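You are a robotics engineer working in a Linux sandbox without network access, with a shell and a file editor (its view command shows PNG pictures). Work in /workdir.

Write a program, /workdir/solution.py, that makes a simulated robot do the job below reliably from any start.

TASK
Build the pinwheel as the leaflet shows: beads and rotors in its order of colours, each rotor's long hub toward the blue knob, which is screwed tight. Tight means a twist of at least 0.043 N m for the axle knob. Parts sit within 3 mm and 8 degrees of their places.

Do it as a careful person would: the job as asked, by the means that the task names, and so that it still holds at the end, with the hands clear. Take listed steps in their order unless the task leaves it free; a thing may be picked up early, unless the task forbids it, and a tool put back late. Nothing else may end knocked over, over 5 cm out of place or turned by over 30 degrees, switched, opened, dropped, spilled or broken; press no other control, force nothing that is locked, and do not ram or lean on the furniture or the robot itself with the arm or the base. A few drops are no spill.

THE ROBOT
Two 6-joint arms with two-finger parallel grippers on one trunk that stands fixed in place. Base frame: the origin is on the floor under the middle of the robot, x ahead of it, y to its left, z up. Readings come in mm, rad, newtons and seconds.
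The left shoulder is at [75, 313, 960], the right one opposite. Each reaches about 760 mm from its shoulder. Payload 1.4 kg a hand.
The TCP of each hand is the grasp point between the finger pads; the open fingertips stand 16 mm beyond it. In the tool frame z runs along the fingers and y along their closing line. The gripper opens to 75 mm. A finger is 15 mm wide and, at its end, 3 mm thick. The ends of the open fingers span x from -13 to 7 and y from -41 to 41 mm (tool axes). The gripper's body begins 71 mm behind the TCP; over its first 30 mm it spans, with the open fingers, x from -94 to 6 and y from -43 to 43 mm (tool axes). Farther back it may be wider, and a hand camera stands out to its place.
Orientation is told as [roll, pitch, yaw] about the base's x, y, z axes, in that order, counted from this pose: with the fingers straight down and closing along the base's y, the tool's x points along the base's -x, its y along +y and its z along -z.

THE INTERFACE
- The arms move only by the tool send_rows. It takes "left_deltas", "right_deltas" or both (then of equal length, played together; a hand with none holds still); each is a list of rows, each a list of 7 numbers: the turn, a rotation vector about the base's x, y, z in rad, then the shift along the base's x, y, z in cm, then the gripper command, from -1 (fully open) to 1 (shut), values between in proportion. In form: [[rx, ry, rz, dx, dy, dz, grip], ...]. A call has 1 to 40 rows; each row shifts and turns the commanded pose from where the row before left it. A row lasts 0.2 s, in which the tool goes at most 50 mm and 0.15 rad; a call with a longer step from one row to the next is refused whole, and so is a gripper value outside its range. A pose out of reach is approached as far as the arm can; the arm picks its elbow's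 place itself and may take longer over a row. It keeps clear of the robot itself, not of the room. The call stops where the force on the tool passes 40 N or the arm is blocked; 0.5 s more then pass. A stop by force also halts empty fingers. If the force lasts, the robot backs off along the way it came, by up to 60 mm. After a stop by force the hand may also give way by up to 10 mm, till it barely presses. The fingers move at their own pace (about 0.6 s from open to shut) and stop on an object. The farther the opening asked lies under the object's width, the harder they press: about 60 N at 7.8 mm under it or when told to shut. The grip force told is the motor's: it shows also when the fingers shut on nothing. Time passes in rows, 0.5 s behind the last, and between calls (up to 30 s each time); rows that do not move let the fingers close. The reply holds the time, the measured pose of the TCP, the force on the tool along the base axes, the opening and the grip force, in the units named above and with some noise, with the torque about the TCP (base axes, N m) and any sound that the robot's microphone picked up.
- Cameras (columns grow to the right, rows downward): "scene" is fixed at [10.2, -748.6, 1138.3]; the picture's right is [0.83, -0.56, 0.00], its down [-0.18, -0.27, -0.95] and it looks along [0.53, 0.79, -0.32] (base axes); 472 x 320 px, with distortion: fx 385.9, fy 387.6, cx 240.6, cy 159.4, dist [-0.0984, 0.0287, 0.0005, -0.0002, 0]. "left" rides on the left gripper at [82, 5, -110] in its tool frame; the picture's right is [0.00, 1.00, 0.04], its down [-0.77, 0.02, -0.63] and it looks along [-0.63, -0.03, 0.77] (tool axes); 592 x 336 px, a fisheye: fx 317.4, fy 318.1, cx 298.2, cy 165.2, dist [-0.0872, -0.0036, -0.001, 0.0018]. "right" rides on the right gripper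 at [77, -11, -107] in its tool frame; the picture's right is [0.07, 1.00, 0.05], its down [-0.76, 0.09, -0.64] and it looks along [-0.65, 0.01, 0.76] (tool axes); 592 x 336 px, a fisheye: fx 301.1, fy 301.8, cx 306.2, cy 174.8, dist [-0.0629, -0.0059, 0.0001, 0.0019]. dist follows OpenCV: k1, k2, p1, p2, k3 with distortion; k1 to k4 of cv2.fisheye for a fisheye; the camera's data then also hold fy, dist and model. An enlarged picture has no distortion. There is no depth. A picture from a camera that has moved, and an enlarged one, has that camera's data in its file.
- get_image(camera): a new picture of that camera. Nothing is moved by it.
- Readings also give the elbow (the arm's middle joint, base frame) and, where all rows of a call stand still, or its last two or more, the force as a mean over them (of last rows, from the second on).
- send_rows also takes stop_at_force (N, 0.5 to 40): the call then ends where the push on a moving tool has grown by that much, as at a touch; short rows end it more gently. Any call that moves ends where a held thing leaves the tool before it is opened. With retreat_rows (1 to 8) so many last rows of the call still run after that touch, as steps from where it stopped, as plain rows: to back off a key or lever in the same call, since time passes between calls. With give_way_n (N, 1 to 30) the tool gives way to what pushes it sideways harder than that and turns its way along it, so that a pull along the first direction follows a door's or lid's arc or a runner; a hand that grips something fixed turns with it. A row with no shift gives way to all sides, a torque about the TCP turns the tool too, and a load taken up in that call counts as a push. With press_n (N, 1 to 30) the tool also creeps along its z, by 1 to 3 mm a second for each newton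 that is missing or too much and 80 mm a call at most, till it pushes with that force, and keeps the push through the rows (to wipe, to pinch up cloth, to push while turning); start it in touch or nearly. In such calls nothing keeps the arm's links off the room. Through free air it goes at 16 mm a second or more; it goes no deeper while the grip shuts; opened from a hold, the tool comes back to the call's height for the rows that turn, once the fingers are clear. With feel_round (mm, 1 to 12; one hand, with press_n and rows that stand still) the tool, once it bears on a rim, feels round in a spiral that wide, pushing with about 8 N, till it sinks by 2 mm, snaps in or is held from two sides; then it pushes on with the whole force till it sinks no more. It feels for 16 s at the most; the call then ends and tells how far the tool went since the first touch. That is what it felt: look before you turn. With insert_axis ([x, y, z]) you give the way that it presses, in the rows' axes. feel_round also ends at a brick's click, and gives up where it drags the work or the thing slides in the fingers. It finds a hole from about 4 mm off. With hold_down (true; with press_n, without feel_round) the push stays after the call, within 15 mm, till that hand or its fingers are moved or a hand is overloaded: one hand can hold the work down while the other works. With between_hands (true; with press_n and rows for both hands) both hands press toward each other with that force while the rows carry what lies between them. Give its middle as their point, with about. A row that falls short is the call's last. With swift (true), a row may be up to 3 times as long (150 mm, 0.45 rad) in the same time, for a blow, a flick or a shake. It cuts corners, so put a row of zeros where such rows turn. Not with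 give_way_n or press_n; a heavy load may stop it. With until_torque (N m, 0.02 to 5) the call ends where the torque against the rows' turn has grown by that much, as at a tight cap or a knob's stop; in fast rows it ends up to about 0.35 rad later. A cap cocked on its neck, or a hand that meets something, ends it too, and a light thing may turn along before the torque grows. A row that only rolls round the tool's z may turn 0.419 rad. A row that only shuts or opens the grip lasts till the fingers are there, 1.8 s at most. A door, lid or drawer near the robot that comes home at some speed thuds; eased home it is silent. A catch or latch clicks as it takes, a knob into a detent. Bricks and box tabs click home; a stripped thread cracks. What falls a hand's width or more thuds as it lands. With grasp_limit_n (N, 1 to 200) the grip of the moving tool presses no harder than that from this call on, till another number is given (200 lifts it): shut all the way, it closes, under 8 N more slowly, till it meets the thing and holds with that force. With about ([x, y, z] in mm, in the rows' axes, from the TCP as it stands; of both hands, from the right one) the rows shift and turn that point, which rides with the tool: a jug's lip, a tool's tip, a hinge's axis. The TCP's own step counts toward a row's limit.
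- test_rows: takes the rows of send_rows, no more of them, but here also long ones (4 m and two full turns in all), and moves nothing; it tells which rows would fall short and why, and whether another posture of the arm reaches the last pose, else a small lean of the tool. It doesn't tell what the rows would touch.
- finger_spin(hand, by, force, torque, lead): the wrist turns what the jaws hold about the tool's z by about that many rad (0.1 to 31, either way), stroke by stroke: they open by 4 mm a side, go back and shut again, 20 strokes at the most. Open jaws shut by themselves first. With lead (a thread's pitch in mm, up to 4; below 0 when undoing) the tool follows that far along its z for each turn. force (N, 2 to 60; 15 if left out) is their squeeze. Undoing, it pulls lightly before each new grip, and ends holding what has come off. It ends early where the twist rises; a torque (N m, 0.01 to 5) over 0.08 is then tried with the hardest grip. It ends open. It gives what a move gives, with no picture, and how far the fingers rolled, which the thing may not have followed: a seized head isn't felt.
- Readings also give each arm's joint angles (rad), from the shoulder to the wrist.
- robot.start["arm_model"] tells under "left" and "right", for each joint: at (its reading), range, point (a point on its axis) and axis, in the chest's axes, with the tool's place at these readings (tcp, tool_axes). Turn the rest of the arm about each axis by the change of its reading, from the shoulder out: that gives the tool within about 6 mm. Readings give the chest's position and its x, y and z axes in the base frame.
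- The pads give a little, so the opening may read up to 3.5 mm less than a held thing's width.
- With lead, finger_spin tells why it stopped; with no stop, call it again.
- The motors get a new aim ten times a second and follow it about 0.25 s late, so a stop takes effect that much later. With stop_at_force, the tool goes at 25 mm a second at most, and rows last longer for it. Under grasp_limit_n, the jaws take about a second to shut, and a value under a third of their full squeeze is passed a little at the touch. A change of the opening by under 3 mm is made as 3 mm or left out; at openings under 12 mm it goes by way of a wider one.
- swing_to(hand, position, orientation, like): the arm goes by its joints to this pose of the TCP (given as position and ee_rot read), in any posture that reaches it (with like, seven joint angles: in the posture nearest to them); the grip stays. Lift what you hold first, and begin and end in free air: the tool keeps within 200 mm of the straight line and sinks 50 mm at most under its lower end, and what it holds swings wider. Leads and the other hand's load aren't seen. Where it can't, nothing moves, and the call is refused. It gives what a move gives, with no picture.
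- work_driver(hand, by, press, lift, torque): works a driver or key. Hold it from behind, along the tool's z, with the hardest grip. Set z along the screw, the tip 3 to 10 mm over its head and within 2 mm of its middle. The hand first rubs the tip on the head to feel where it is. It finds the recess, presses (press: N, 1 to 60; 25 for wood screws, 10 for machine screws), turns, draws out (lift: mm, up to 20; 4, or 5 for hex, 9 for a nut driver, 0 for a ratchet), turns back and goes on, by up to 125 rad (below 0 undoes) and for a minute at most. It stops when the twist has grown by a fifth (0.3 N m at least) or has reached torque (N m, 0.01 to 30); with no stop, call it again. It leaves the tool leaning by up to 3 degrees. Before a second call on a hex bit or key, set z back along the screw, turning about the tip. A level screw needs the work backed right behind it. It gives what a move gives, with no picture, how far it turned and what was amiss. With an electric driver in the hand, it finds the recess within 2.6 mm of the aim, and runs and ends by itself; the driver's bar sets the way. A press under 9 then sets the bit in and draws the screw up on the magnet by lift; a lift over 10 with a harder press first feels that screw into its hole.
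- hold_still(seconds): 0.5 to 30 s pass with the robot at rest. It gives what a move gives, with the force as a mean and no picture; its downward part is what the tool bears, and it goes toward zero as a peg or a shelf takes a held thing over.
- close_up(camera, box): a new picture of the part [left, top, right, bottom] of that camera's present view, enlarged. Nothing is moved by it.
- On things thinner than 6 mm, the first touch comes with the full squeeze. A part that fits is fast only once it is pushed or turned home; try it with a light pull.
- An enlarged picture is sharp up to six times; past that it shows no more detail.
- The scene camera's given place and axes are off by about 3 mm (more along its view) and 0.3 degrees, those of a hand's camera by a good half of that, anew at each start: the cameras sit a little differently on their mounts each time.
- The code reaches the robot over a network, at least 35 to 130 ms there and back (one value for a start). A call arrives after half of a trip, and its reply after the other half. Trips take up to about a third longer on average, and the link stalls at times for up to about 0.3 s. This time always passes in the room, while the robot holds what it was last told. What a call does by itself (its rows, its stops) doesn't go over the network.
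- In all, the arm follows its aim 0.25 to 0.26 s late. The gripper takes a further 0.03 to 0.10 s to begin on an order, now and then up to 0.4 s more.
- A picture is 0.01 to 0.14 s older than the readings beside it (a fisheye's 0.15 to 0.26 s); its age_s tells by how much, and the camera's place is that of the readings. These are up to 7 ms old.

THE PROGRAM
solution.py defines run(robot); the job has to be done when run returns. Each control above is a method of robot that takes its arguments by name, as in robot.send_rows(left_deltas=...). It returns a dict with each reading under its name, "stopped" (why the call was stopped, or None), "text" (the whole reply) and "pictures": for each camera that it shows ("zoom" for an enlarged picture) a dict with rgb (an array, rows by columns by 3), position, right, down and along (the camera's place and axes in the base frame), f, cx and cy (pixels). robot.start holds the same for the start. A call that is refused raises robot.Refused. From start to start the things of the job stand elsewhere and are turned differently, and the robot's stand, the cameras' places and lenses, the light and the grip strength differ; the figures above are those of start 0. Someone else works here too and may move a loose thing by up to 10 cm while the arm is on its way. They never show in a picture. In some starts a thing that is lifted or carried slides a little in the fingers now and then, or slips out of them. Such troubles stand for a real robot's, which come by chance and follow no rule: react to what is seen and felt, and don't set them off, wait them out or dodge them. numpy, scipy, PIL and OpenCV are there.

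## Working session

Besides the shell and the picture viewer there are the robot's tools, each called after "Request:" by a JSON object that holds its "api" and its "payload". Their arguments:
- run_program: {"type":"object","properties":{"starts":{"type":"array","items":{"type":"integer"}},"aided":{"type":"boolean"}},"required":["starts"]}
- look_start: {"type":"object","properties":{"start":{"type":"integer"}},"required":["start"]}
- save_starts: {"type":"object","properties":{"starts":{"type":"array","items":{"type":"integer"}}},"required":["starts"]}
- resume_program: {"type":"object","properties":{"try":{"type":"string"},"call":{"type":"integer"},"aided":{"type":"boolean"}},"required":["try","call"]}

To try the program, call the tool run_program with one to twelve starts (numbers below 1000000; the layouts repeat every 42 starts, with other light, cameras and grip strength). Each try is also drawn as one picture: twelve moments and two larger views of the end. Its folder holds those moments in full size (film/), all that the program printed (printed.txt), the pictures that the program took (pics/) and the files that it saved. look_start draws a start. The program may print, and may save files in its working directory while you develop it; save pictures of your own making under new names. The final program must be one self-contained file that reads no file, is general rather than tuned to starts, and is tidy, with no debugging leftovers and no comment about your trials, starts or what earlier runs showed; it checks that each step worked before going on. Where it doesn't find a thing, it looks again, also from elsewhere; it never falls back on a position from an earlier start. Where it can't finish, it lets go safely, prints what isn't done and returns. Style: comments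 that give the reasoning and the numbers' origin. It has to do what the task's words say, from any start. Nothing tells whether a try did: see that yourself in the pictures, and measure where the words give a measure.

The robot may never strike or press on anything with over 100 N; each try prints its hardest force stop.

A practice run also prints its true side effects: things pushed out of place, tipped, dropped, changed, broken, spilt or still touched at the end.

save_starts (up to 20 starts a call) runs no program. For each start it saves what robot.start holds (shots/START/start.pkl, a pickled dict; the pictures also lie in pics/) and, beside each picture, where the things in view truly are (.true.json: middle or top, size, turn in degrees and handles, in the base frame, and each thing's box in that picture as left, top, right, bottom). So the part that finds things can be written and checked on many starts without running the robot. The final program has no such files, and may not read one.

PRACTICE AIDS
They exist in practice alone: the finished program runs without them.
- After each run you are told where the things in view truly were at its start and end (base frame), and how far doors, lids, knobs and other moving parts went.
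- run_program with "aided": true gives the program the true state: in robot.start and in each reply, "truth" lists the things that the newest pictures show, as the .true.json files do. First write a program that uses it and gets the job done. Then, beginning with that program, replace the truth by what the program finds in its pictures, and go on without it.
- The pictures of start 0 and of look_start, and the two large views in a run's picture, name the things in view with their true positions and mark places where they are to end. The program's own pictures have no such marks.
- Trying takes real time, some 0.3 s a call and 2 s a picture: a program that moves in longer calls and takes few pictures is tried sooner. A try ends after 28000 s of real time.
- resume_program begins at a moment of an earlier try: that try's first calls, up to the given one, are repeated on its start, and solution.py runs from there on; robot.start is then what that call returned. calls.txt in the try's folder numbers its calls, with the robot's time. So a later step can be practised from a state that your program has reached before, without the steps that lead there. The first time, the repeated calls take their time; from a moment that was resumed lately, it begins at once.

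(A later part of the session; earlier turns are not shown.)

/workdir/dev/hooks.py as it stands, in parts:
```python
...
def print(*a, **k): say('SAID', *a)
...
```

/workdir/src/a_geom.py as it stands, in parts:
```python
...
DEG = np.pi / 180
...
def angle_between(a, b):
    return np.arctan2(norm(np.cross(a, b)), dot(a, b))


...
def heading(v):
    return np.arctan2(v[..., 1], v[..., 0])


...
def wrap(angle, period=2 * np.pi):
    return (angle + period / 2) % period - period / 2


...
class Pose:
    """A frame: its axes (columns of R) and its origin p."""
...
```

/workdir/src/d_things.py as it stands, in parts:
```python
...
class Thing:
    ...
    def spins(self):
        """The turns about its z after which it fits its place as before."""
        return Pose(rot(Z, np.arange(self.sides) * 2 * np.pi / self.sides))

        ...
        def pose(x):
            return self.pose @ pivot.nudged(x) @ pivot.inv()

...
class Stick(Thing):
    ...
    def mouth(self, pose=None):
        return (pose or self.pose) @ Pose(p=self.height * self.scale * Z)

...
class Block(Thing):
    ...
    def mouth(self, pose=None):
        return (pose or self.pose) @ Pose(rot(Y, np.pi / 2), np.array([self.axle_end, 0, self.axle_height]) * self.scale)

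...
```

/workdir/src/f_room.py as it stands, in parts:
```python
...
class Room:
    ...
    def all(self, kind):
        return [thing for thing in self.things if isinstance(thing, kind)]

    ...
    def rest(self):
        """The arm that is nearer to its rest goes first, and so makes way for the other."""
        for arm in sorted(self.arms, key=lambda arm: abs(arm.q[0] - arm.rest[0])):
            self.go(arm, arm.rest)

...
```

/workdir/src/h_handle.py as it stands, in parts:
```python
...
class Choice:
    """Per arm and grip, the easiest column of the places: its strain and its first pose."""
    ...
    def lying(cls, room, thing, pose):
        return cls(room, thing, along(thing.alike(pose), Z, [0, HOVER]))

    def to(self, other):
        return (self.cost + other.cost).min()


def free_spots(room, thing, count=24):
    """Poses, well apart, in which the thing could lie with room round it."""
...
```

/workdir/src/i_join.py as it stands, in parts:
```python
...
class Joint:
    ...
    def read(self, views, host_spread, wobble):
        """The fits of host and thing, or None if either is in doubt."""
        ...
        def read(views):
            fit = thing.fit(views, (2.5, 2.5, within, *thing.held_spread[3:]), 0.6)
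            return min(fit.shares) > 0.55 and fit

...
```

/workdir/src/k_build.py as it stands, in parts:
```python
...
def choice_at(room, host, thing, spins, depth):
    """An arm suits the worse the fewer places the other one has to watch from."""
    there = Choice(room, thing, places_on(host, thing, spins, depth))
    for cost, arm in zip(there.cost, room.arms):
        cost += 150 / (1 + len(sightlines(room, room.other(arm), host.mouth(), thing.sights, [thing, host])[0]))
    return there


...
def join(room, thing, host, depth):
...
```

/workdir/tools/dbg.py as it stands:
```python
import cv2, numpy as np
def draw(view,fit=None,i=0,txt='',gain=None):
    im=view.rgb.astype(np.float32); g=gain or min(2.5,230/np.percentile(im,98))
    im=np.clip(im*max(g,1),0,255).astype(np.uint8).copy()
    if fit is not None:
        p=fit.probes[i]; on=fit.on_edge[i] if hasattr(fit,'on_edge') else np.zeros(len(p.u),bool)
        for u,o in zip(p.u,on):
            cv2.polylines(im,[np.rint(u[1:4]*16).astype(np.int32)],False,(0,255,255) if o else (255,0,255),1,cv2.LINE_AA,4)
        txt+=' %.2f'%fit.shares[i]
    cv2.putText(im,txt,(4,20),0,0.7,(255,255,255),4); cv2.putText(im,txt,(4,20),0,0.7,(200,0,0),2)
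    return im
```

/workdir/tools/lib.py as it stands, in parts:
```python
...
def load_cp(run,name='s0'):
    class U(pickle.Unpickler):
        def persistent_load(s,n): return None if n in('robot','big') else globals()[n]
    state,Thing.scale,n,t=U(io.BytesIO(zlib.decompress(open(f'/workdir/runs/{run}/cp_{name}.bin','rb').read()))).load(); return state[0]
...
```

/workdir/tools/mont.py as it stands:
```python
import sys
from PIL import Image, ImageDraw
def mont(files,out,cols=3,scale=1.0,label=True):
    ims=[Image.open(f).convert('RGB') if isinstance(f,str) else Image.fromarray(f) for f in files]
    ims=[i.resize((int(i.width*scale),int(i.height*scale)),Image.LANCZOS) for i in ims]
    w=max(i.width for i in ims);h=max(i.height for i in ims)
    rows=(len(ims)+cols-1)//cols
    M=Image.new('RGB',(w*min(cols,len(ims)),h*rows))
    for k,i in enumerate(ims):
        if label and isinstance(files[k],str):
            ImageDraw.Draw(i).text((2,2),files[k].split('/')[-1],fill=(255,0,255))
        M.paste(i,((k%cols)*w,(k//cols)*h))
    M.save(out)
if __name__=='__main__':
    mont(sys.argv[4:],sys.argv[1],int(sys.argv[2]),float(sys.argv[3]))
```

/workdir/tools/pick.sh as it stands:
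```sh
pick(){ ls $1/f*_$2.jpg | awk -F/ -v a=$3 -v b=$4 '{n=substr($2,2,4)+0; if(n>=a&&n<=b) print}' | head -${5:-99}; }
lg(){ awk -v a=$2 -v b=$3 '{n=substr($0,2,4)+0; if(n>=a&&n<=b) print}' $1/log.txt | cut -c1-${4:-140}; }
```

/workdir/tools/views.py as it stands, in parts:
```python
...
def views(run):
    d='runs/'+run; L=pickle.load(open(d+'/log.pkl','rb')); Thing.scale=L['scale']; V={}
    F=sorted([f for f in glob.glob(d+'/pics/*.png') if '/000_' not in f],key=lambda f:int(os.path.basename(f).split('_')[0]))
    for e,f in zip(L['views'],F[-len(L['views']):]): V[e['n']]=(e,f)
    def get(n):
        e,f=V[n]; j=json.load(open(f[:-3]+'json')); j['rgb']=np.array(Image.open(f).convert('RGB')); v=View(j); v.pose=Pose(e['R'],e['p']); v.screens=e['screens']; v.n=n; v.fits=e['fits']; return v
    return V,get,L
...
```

```bash
cd /workdir && cat > /tmp/a.py <<'E'
exec(open('/workdir/tools/lib.py').read())
room=load_cp('048_start54','s7')
np.set_printoptions(precision=0)
for t in room.things: print(t,t.pose.p, round(heading(t.pose.x)/DEG), getattr(t,'span',''))
b=room.all(Block)[0]; print('mouth',b.mouth().p,b.mouth().z*100)
sp=[r for r in room.all(Rotor) if r.colour=='white'][0]
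for a in room.arms: a.read=a.rest.copy()
there=choice_at(room,b,sp,sp.spins(),69*Thing.scale); here=Choice.lying(room,sp,sp.pose)
np.set_printoptions(precision=1)
print(there.cost); print(here.cost)
for p in free_spots(room,sp):
    s=Choice.lying(room,sp,p); print(p.p,'%.1f %.1f'%(here.to(s),s.to(there)))
E
python /tmp/a.py; cd runs; source ../tools/pick.sh; python ../tools/mont.py /tmp/m.jpg 4 0.55 $(pick 048_start54 Rotor 475 508 4) $(pick 048_start54 Rotor 543 590 4)
```

```text
brown foot [ 381. -111.  768.] 38 
white leaflet [ 568. -134.  736.] 1 None
wooden sticktray [397. 132. 736.] -2 120.17373926337183
wooden stick [ 381. -111.  743.] 130 None
green bead [ 381. -112.  767.] -49 None
orange bead [ 380. -112.  825.] 40 None
brown block [ 381. -111.  907.] 128 None
yellow spacer [ 374. -100.  925.] 144 None
yellow spacer [368. 200. 743.] 0 None
wooden tray [ 365. -397.  738.] -6 145.4163355085284
green rotor [ 305. -298.  743.] 35 38.0
white rotor [ 303. -457.  743.] 15 52.5
orange rotor [368. -93. 925.] 132 67.0
blue knob [ 527. -530.  737.] 0 None
white bead [ 381. -112.  796.] -50 None
mouth [310. -20. 922.] [-61.  79.  -4.]
[[2.  2.2 2.2 2.7 inf inf inf inf inf inf inf inf inf]
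 [inf inf inf inf inf inf inf inf inf inf 9.6 9.5 9.5]]
[[inf inf inf inf inf inf inf inf inf inf inf inf inf]
 [0.6 0.5 0.4 0.4 0.3 0.3 0.3 0.4 0.4 0.5 0.6 0.8 0.9]]
[ 303.1 -425.9  742.3] 0.6 10.2
[ 420.5 -396.6  742.3] 0.7 10.1
[ 423.5 -346.7  742.3] 0.7 10.1
[ 363.6 -430.6  742.3] 0.7 10.2
[ 332.8 -442.7  742.3] 0.7 10.2
[ 418.9 -377.2  742.3] 0.7 10.1
[ 384.3 -418.5  742.3] 0.7 10.2
[ 408.  -408.2  742.3] 0.7 10.1
[ 414.3 -421.5  742.3] 0.7 10.2
[ 402.5 -388.1  742.3] 0.7 10.2
[ 416.2 -360.5  742.3] 0.7 10.1
[ 317.1 -445.6  742.3] 0.7 10.2
[ 374.1 -448.2  742.3] 0.7 10.2
[ 360.7 -410.7  742.3] 0.7 10.2
[ 385.4 -438.1  742.3] 0.7 10.2
[ 401.3 -369.2  742.3] 0.7 10.1
[ 303.8 -447.6  742.3] 0.7 10.2
[ 369.9 -393.   742.3] 0.7 10.2
[ 404.5 -446.   742.3] 0.7 10.2
[ 351.7 -443.6  742.3] 0.7 10.2
[ 329.9 -425.2  742.3] 0.7 10.2
[ 394.  -403.8  742.3] 0.7 10.2
[ 350.2 -430.2  742.3] 0.7 10.2
[ 345.9 -416.4  742.3] 0.7 10.2
```

View /tmp/m.jpg

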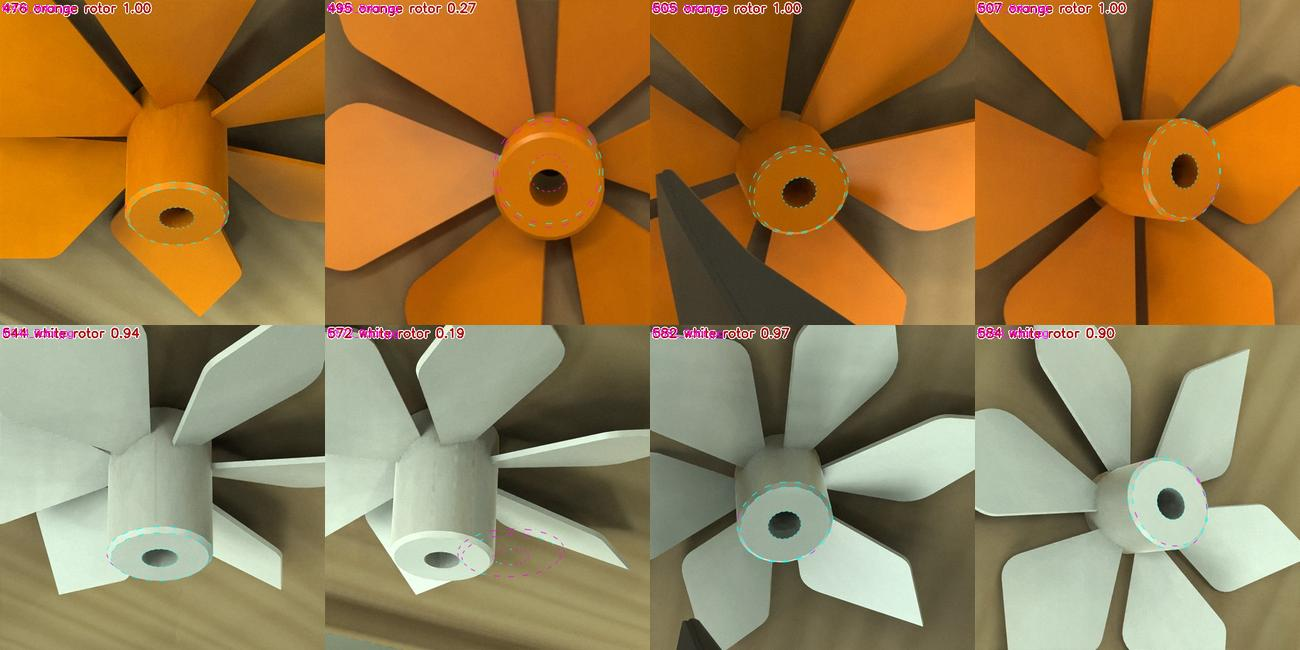

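```bash
cd /workdir/runs; source ../tools/pick.sh; lg 048_start52 140 360 170; python ../tools/mont.py /tmp/m.jpg 5 0.5 $(pick 048_start52 Stick 150 250 10)
```

```text
[146  333] picked wooden stick left [10.7 -0.  91.1] [-0.9 -0.  -0.3] w 10.9 11.8 cost 1.6
[154  354]   measured host [0.3 0.2 0.2] [-0.  -0.1 -0. ] grasp [-0.8  0.3 -2. ] [-3.2  0.9 -1.5]
[163  364]   glance [-0.5 -1.3 -2.6] believed [-0.9  0.5 -1.4]
[177  406]   push 2:81.5 3:81.8 4:81.8 5:81.3 6:81.6 7:80.6 8:80.5 0:81.5
[184  416]   measured host [ 0.1 -0.3 -0.2] [-0.1  0.1  0. ] grasp [ 2.9 -1.2 -0.5] [0.  0.4 0.4]
[192  424]   glance [-1.1 -1.6 -2. ] believed [ 0.2  0.  -2.8]
[206  467]   push 2:78.8 3:78.6 4:78.5 5:78.9 6:79.0 7:78.3 8:77.3 0:78.3
[215  479]   measured host [0.2 0.1 0.2] [ 0.1 -0.1  0. ] grasp [-1.5  1.3 -1.2] [3.2 0.3 1.5]
[224  489]   glance [-1.3  0.2 -0.2] believed [-1.4 -0.5 -1. ]
[224  489]      stir
[227  497]   glance [-4.4 -0.9  1.2] believed [-5.3 -2.2  0.3]
[241  519]   measured host [ 0.2 -0.2  0.1] [-0.   0.  -0.1] grasp [ 1.4  0.5 -3.5] [1.9 2.2 0.1]
[250  529]   glance [-0.8  1.1 -0.3] believed [-1.2  0.  -1.5]
[250  529]      stir
[253  538]   glance [-3.3  1.6  0.7] believed [-4.2 -0.8  0.1]
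[260  547]   measured host [-0.4  0.5 -0.1] [ 0.  -0.   0.1] grasp [ 1.6 -2.3 -3. ] [-1.   1.9 -0. ]
[269  557]   glance [-1.9 -4.5 -0.9] believed [-2.1 -1.1 -1.3]
[269  557]      stir
[272  565]   glance [-3.8 -5.7 -0.5] believed [-4.2 -2.3 -0.9]
[279  576]   measured host [-0.1  0.1 -0.1] [-0.  0.  0.] grasp [-0.1  1.9 -1. ] [2.5 0.3 0.5]
[288  586]   glance [-1.4 -2.9 -2.7] believed [ 0.5  0.4 -2.3]
[302  628]   push 2:79.8 3:79.1 4:79.1 5:79.9 6:80.1 7:78.9 8:77.8 0:79.5
[309  640]   measured host [ 0.9 -0.4  0. ] [-0.  -0.1 -0. ] grasp [ 0.9 -0.4 -1.4] [-0.9  1.4 -0.3]
[318  650]   glance [-1.7 -1.5 -0.2] believed [-1.5 -0.8 -1.4]
[318  650]      stir
[321  659]   glance [-3.7 -3.3  0.1] believed [-3.2 -1.3 -1.2]
[328  671]   measured host [-0.8  1.   0.3] [ 0.1 -0.   0.1] grasp [-0.9  1.4 -1.4] [-0.7 -0.2  0.2]
[336  680]   glance [-1.8 -0.6 -2. ] believed [-0.8 -0.1 -1.6]
[352  721]   push 2:80.0 3:80.1 4:79.8 5:80.4 6:79.8 7:79.4 7:66.4 7:57.9 7:56.5 8:56.2 0:57.3
[358  733]   inspected wooden stick True [  0.3  -0.1 -25.9] want 24.3
[358  733] CHECKPOINT s1
```

View /tmp/m.jpg

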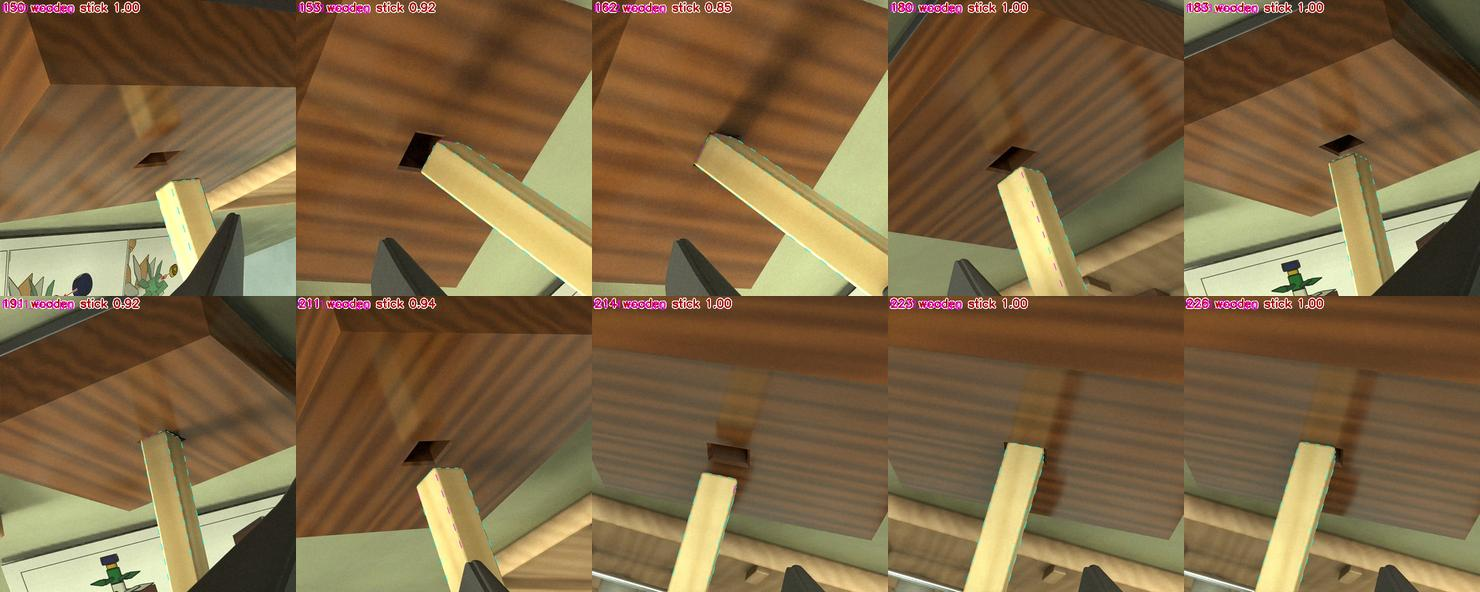

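```bash
cd /workdir; cat > tools/stat.py <<'E'
import sys,re,glob
for d in sorted(sum([glob.glob(f'/workdir/runs/{a}*') for a in sys.argv[1:]],[])):
    try: t=open(d+'/log.txt').read()
    except: continue
    out=[]
    for part in t.split('CHECKPOINT')[1:]:
        p=re.findall(r'picked \w+ (\w+) (\w)',part)
        out.append('%s%s m%d s%d p%d'%(p[-1][0][:2] if p else '--',''.join(x[1].upper() for x in p),part.count('measured'),part.count('stir'),part.count('push')))
    print(d.split('/')[-1],' | '.join(o.replace(' s0','').replace(' p0','') for o in out))
E
python tools/stat.py 041 042 048; grep -h -A3 "picked wooden" runs/04[128]*/log.txt | cut -c12-150
```

```text
041_start1 stL m3 s5 p1 | beL m1 | beL m1
041_start11 stR m1 p1 | beR m1 | beL m1 | beL m1 | blLR m1 s1 p1 | spL m1 s1 | roR m1 | roR m1
041_start3 stR m1 s1 p1 | beL m1 | beL m1 | beL m1 | blL m1 p1 | spL m1 | roR m1
041_start5 stLL m1
042_start0 
042_start1 stL m0
042_start10 stL m13 s3 p6
042_start12 stR m0
042_start2 stR m1 p1 | beR m3 s2 | beL m1 | beL m1 s1 | blR m0
042_start3 stR m0
042_start5 stLL m1 p1 | beL m1 | beL m1 s2 | beL m1 | blLR m1 p1 | spR m1 | roR m1 s1 | roR m1 s1 | roR m1 | spLRR m8 s10
042_start8 stRR m2 s1 p2 | beLR m1 | beLR m1 | beR m1 | blR m1 p1 | spR m1 s2 | roR m1 s1 | roR m1 | roR m1 | spR m5 s5 | knR m4
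048_start42 stLR m1 p1 | beL m1 s1 | beL m1 | beL m1 s1 | blLR m1 p1 | spLR m1 s1 | roR m1 | roR m3 s2
048_start43 
048_start44 stR m1 s1 p1 | beR m1 | beL m1 s1 | beL m1 | blR m1 p1 | spRR m1 | roR m1 | roR m1 | roR m1 s1 | spR m1 s1
048_start45 stR m1 p1 | beL m1 | beL m1 | beL m1 | blLR m1 s1 p1 | spR m2 s2 | roR m1 s2 | roR m1 | roR m1 s1 | spR m1 | knR m3
048_start47 
048_start52 stL m8 s4 p4 | beL m1 | beL m1 | beL m1 | blR m2 s1 p1 | spL m1
048_start53 stR m1 s1 p1 | beR m1 | beL m1 | beL m1 | blLR m1 s1 p1 | spR m1 | roR m1 | roR m1 | roR m1 | spR m1 s1 | knR m2
048_start54 stR m3 s2 p2 | beL m1 | beL m1 s1 | beR m1 | blLL m1 p1 | spL m1 | roRL m1 | roRRRR m0
picked wooden stick left [ 11.3   0.  118.9] [-1.   0.  -0.2] w 10.9 11.8 cost 1.5
  measured host [ 0.3  0.1 -0.5] [-0. -0.  0.] grasp [ 0.3 -1.9 -0.9] [-0.9  0.2 -0.7]
  glance [-0.4  1.6 -0. ] believed [-1.5  0.5 -2.1]
     stir

picked wooden stick right [10.1  0.  95.5] [-0.7  0.  -0.7] w 10.4 11.6 cost 2.5
  measured host [-0.1  0.2 -0.2] [ 0.  -0.  -0.1] grasp [ 0.7 -0.  -1.5] [-0.7 -1.4  0.7]
  glance [-1.9  1.1 -2.4] believed [-1.  -0.1 -2. ]
  push 2:64.2 2:63.5 3:62.1 4:59.8 4:56.5 4:53.1 4:49.6 4:45.8 4:44.0 4:43.8 5:43.8 6:43.6 0:43.5

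picked wooden stick right [12.5 -0.  93.6] [-0.8  0.  -0.6] w 10.2 11.3 cost 1.8
  measured host [ 0.8  0.1 -0.6] [ 0.1 -0.   0.1] grasp [-4.6 -3.1  1.3] [ 1.8 -0.  -0.5]
  glance [-2.3  0.1 -1.1] believed [-0.8 -0.2 -1.5]
     stir

picked wooden stick left [11.8  0.  79.8] [-0.9  0.   0.3] w 10.5 11.3 cost 1.1
picked wooden stick left [11.7  0.  91.8] [-0.9 -0.  -0.4] w 10.5 11.3 cost 1.2
Traceback (most recent call last):
ution.py", line 2045, in run
oom, thing, host, depth, axle_spin(room, thing, host) if isinstance(thing, Block) else None)

picked wooden stick left [ 11.6   0.  119.2] [-1.   0.  -0.2] w 10.9 11.8 cost 1.7

picked wooden stick left [10.4  0.  92. ] [-0.9  0.  -0.3] w 10.8 11.8 cost 1.5
  measured host [-0.1 -0.   0.3] [0. 0. 0.] grasp [-2.   0.1 -0.9] [-2.9 -0.1 -0.5]
  glance [-0.9 -1.4 -2.4] believed [-0.9  0.5 -1.8]
  push 2:80.7 3:80.8 4:80.9 5:80.6 6:80.8 7:80.1 8:79.4 9:79.3 10:79.2 0:80.2

picked wooden stick right [10.5 -0.  92. ] [-0.9 -0.  -0.5] w 10.2 11.5 cost 1.8

picked wooden stick right [11.6 -0.  92.1] [-0.9  0.  -0.5] w 10.1 11.4 cost 1.7
  measured host [1.3 1.  0. ] [0.1 0.1 0.1] grasp [-1.4 -1.4  1.2] [ 1.3 -0.3 -1.2]
  glance [-0.7  0.8 -1.8] believed [-1.  -0.4 -1.6]
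  push 2:67.6 3:66.6 4:66.4 5:66.5 6:66.1 7:65.0 8:64.3 9:63.7 10:54.1 10:47.6 10:47.1 11:47.4 12:47.4 0:46.4

picked wooden stick right [11.7  0.  93.9] [-0.8 -0.  -0.6] w 10.2 11.3 cost 2.1

picked wooden stick left [12.6 -0.  80.5] [-0.9  0.   0.3] w 10.2 11.3 cost 1.2
picked wooden stick left [12.6  0.  90.5] [-0.9 -0.  -0.3] w 10.5 11.3 cost 1.8
  measured host [ 0.2 -0.3 -0.1] [ 0.1 -0.1 -0. ] grasp [-0.1  1.7 -0.9] [-0.8  0.4 -0. ]
  glance [ 0.8 -0.4 -1. ] believed [-1.5 -0.7 -1.8]
  push 2:62.5 3:61.3 4:59.8 5:53.8 5:48.2 5:41.7 5:40.9 6:41.1 7:40.5 0:40.9

picked wooden stick right [12.1  0.  79.8] [-0.9 -0.   0.3] w 10.8 11.9 cost 1.9
picked wooden stick right [12.1  0.  88.3] [-1.  -0.  -0.2] w 10.9 11.9 cost 1.7
  measured host [-0.2 -0.1  0.1] [-0.  -0.1 -0.1] grasp [-1.1  0.9 -2. ] [1.8 0.2 0.3]
  glance [-1.1  0.5 -1.2] believed [-0.9 -0.8 -1.4]
  push 2:73.5 3:73.6 4:73.6 5:73.4 6:73.1 7:72.7 8:72.5 9:72.4 10:71.4 0:71.4

picked wooden stick left [10.8 -0.  61.5] [-0.9 -0.  -0.3] w 10.7 11.6 cost 1.8
picked wooden stick right [11.   0.  90.3] [-0.9 -0.  -0.3] w 10.7 11.6 cost 2.0
  measured host [ 0.4  0.6 -0.2] [ 0.  0. -0.] grasp [-3.9  1.  -0.6] [-1.2  0.7 -0.5]
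  glance [-1.1  1.1 -1.8] believed [-1.1  0.  -1.4]
  push 2:76.9 3:77.3 4:77.4 4:74.6 4:66.0 4:64.2 4:62.6 4:61.5 4:58.2 4:56.2 4:54.7 5:54.3 6:54.4 0:54.5

picked wooden stick right [12. -0. 94.] [-0.8  0.  -0.6] w 10.4 11.5 cost 2.0
  measured host [0.5 0.3 0.1] [ 0.1 -0.1  0.1] grasp [-0.6 -0.8  2. ] [-0.6  1.1  0.6]
  glance [-0.1 -0.7 -0.3] believed [-0.3 -0.8 -3.1]
     stir

picked wooden stick right [10.8 -0.  92.8] [-0.8 -0.  -0.6] w 10.0 11.3 cost 2.3
  measured host [-0.3 -1.  -0.3] [-0.  -0.  -0.1] grasp [-0.8 -0.6  3. ] [ 1.2 -0.2 -0.1]
  glance [-0.7 -0.5 -1.1] believed [ 0.2 -0.8 -3.1]
  push 2:70.9 2:69.5 3:67.9 3:66.7 4:62.0 4:59.5 4:55.0 4:53.4 4:53.4 5:54.0 6:53.9 0:55.5

picked wooden stick left [10.7 -0.  91.1] [-0.9 -0.  -0.3] w 10.9 11.8 cost 1.6
  measured host [0.3 0.2 0.2] [-0.  -0.1 -0. ] grasp [-0.8  0.3 -2. ] [-3.2  0.9 -1.5]
  glance [-0.5 -1.3 -2.6] believed [-0.9  0.5 -1.4]
  push 2:81.5 3:81.8 4:81.8 5:81.3 6:81.6 7:80.6 8:80.5 0:81.5

picked wooden stick right [ 9.1  0.  96.2] [-0.7  0.  -0.7] w 10.6 11.6 cost 3.1
  measured host [0.2 0.  0.5] [ 0.2 -0.  -0. ] grasp [ 1.2 -0.6 -1.4] [-0.8 -0.8  0.7]
  glance [-2.2  2.2 -1.7] believed [-1.5  0.3 -1. ]
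     stir

picked wooden stick right [11.8 -0.  93.4] [-0.8 -0.  -0.6] w 10.2 11.5 cost 2.0
  measured host [ 0.1  0.3 -0.2] [ 0.1 -0.1  0.1] grasp [-1.9 -2.6  0.7] [-1.9 -1.2  3. ]
  glance [-1.   1.  -2.8] believed [-0.3 -0.2 -2.6]
  push 2:64.6 3:64.3 4:64.4 5:64.8 6:64.8 7:65.3 8:65.4 0:64.9
```

```bash
cd /workdir; cat > /tmp/st.py <<'E'
__name__='x'; exec(open('/workdir/tools/views.py').read())
V,get,L=views(sys.argv[1]); np.set_printoptions(precision=1)
first=True
for n,(e,f) in V.items():
    if 'wooden stick' in e['fits'] and 'brown foot' in e['fits']:
        s=Pose(*e['fits']['wooden stick'][:2]); ft=Pose(*e['fits']['brown foot'][:2]); T={t['name']:t for t in e['truth']}
        if first: print([t for t in e['truth'] if 'stick' in t['name'] or 'foot' in t['name']]); first=False
        ts=[t for t in e['truth'] if 'stick' in t['name'] and 'tray' not in t['name']]; tf=[t for t in e['truth'] if 'foot' in t['name']]
        print(n,'fit: tip',s.p-ft.p,'mid',s(91.6*Z*Thing.scale)-ft.p,'yaw %.1f tilt %.1f'%(wrap(heading(s.x)-heading(ft.x),np.pi/2)/DEG,angle_between(s.z,Z)/DEG),'| true',*([np.subtract(ts[0]['centre'],tf[0]['centre']),ts[0]['yaw'],tf[0]['yaw'],ts[0]['tilt'],ts[0]['size']] if ts and tf else []))
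E
python /tmp/st.py 048_start52
```

```text
[{'name': 'pinwheel foot', 'centre': [465.0, -66.0, 763.0], 'size': [109.0, 109.0, 32.0], 'yaw': -148.0, 'tilt': 0, 'foot_top_z': [747.0, 778.0]}, {'name': 'square stick', 'centre': [463.0, -66.0, 882.0], 'size': [12.0, 12.0, 188.0], 'yaw': -148.0, 'tilt': 179, 'foot_top_z': [788.0, 977.0]}, {'name': 'stick parts tray', 'centre': [370.0, 228.0, 756.0], 'size': [274.0, 274.0, 19.0], 'yaw': -71.0, 'tilt': 0, 'foot_top_z': [747.0, 766.0]}]
150 fit: tip [-2.6  1.1 10.1] mid [ -1.    0.1 104.2] yaw 3.3 tilt 1.2 | true [ -2.   0. 119.] -148.0 -148.0 179 [12.0, 12.0, 188.0]
153 fit: tip [-2.6  1.1 10.1] mid [ -1.    0.1 104.2] yaw 3.3 tilt 1.2 | true [ -2.   0. 119.] -148.0 -148.0 179 [12.0, 12.0, 188.0]
162 fit: tip [ 1.3  0.3 -2.6] mid [ 3.2 -0.  91.5] yaw 0.1 tilt 1.2 | true [  0.   0. 108.] -152.0 -148.0 180 [12.0, 12.0, 188.0]
180 fit: tip [-0.4  0.4  7.5] mid [ -1.4  -0.3 101.6] yaw -0.2 tilt 0.7 | true [ -2.   0. 117.] -152.0 -148.0 179 [12.0, 12.0, 188.0]
183 fit: tip [-0.4  0.4  7.5] mid [ -1.4  -0.3 101.6] yaw -0.2 tilt 0.7 | true [ -2.   0. 117.] -152.0 -148.0 179 [12.0, 12.0, 188.0]
191 fit: tip [ 1.9 -0.1 -2. ] mid [ 1.8 -1.4 92.1] yaw -0.2 tilt 0.8 | true [  0.  -1. 108.] -152.0 -148.0 179 [12.0, 12.0, 188.0]
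211 fit: tip [-0.1  1.7  9.2] mid [ -0.5   1.4 103.3] yaw -3.5 tilt 0.3 | true [  0.   1. 118.] -152.0 -148.0 180 [12.0, 12.0, 188.0]
214 fit: tip [-0.1  1.7  9.2] mid [ -0.5   1.4 103.3] yaw -3.5 tilt 0.3 | true [  0.   1. 118.] -152.0 -148.0 180 [12.0, 12.0, 188.0]
223 fit: tip [ 0.5 -1.2 -0.2] mid [ 1.2 -1.1 93.9] yaw -0.8 tilt 0.4 | true [  2.  -1. 109.] -148.0 -148.0 179 [12.0, 12.0, 188.0]
226 fit: tip [ 3.  -3.2  1.2] mid [ 4.2 -4.8 95.3] yaw -0.9 tilt 1.2 | true [  4.  -4. 110.] -148.0 -148.0 178 [12.0, 12.0, 188.0]
230 fit: tip [-2.3  2.5  8.4] mid [ -1.1  -1.  102.4] yaw -3.0 tilt 2.3 | true [  0.   0. 117.] -148.0 -148.0 178 [12.0, 12.0, 188.0]
233 fit: tip [-2.3  2.5  8.4] mid [ -1.1  -1.  102.4] yaw -3.0 tilt 2.3 | true [  0.   0. 117.] -148.0 -148.0 178 [12.0, 12.0, 188.0]
237 fit: tip [ 2.2 -0.4 11.6] mid [  2.3   1.  105.6] yaw 1.3 tilt 0.9 | true [  2.   1. 121.] -145.0 -148.0 179 [12.0, 12.0, 188.0]
240 fit: tip [ 2.2 -0.4 11.6] mid [  2.3   1.  105.6] yaw 1.3 tilt 0.9 | true [  2.   1. 121.] -145.0 -148.0 179 [12.0, 12.0, 188.0]
249 fit: tip [-0.5 -1.3 -0.3] mid [-0.  -0.3 93.8] yaw 0.0 tilt 0.7 | true [  0.  -2. 109.] -147.0 -148.0 179 [12.0, 12.0, 188.0]
252 fit: tip [ 0.4 -3.6  0.7] mid [ 1.5 -5.2 94.8] yaw -0.1 tilt 1.2 | true [  1.  -5. 110.] -147.0 -148.0 178 [12.0, 12.0, 188.0]
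256 fit: tip [-3.   0.1  8.8] mid [ -2.1  -2.3 102.9] yaw 0.8 tilt 1.5 | true [ -2.  -2. 118.] -147.0 -148.0 178 [12.0, 12.0, 188.0]
259 fit: tip [-3.   0.1  8.8] mid [ -2.1  -2.3 102.9] yaw 0.8 tilt 1.5 | true [ -2.  -2. 118.] -147.0 -148.0 178 [12.0, 12.0, 188.0]
268 fit: tip [ 4.8  0.8 -0.9] mid [ 2.7 -2.5 93.2] yaw -2.4 tilt 2.4 | true [  4.  -1. 110.] -147.0 -148.0 180 [12.0, 12.0, 188.0]
271 fit: tip [ 6.8 -0.2 -0.5] mid [ 4.3 -3.1 93.5] yaw -2.3 tilt 2.3 | true [  6.  -1. 110.] -147.0 -148.0 180 [12.0, 12.0, 188.0]
275 fit: tip [1.9 1.6 9. ] mid [  2.1   1.3 103.1] yaw -2.5 tilt 0.2 | true [  2.   2. 118.] -147.0 -148.0 180 [12.0, 12.0, 188.0]
278 fit: tip [1.9 1.6 9. ] mid [  2.1   1.3 103.1] yaw -2.5 tilt 0.2 | true [  2.   2. 118.] -147.0 -148.0 180 [12.0, 12.0, 188.0]
287 fit: tip [ 3.2  0.3 -2.7] mid [ 4.4  0.2 91.4] yaw -0.6 tilt 0.7 | true [  1.  -1. 108.] -145.0 -148.0 179 [12.0, 12.0, 188.0]
305 fit: tip [-2.1  1.   9.6] mid [ -1.1  -0.2 103.7] yaw 0.6 tilt 1.0 | true [ -1.   0. 119.] -145.0 -148.0 179 [12.0, 12.0, 188.0]
308 fit: tip [-2.1  1.   9.6] mid [ -1.1  -0.2 103.7] yaw 0.6 tilt 1.0 | true [ -1.   0. 119.] -145.0 -148.0 179 [12.0, 12.0, 188.0]
317 fit: tip [ 2.2 -0.6 -0.2] mid [ 1.8 -0.9 93.9] yaw 0.1 tilt 0.3 | true [  2.  -1. 110.] -146.0 -148.0 180 [12.0, 12.0, 188.0]
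320 fit: tip [ 4.7 -1.4  0.1] mid [ 3.7 -1.2 94.2] yaw 0.3 tilt 0.6 | true [  4.  -1. 110.] -145.0 -148.0 180 [12.0, 12.0, 188.0]
324 fit: tip [ 2.1 -0.5 10.2] mid [  0.6  -0.2 104.2] yaw 0.6 tilt 0.9 | true [  1.   0. 119.] -146.0 -148.0 179 [12.0, 12.0, 188.0]
327 fit: tip [ 2.1 -0.5 10.2] mid [  0.6  -0.2 104.2] yaw 0.6 tilt 0.9 | true [  1.   0. 119.] -146.0 -148.0 179 [12.0, 12.0, 188.0]
335 fit: tip [ 1.4 -1.2 -2. ] mid [ 2.5 -1.8 92.1] yaw 5.8 tilt 0.7 | true [  0.  -2. 109.] -146.0 -148.0 180 [12.0, 12.0, 188.0]
```

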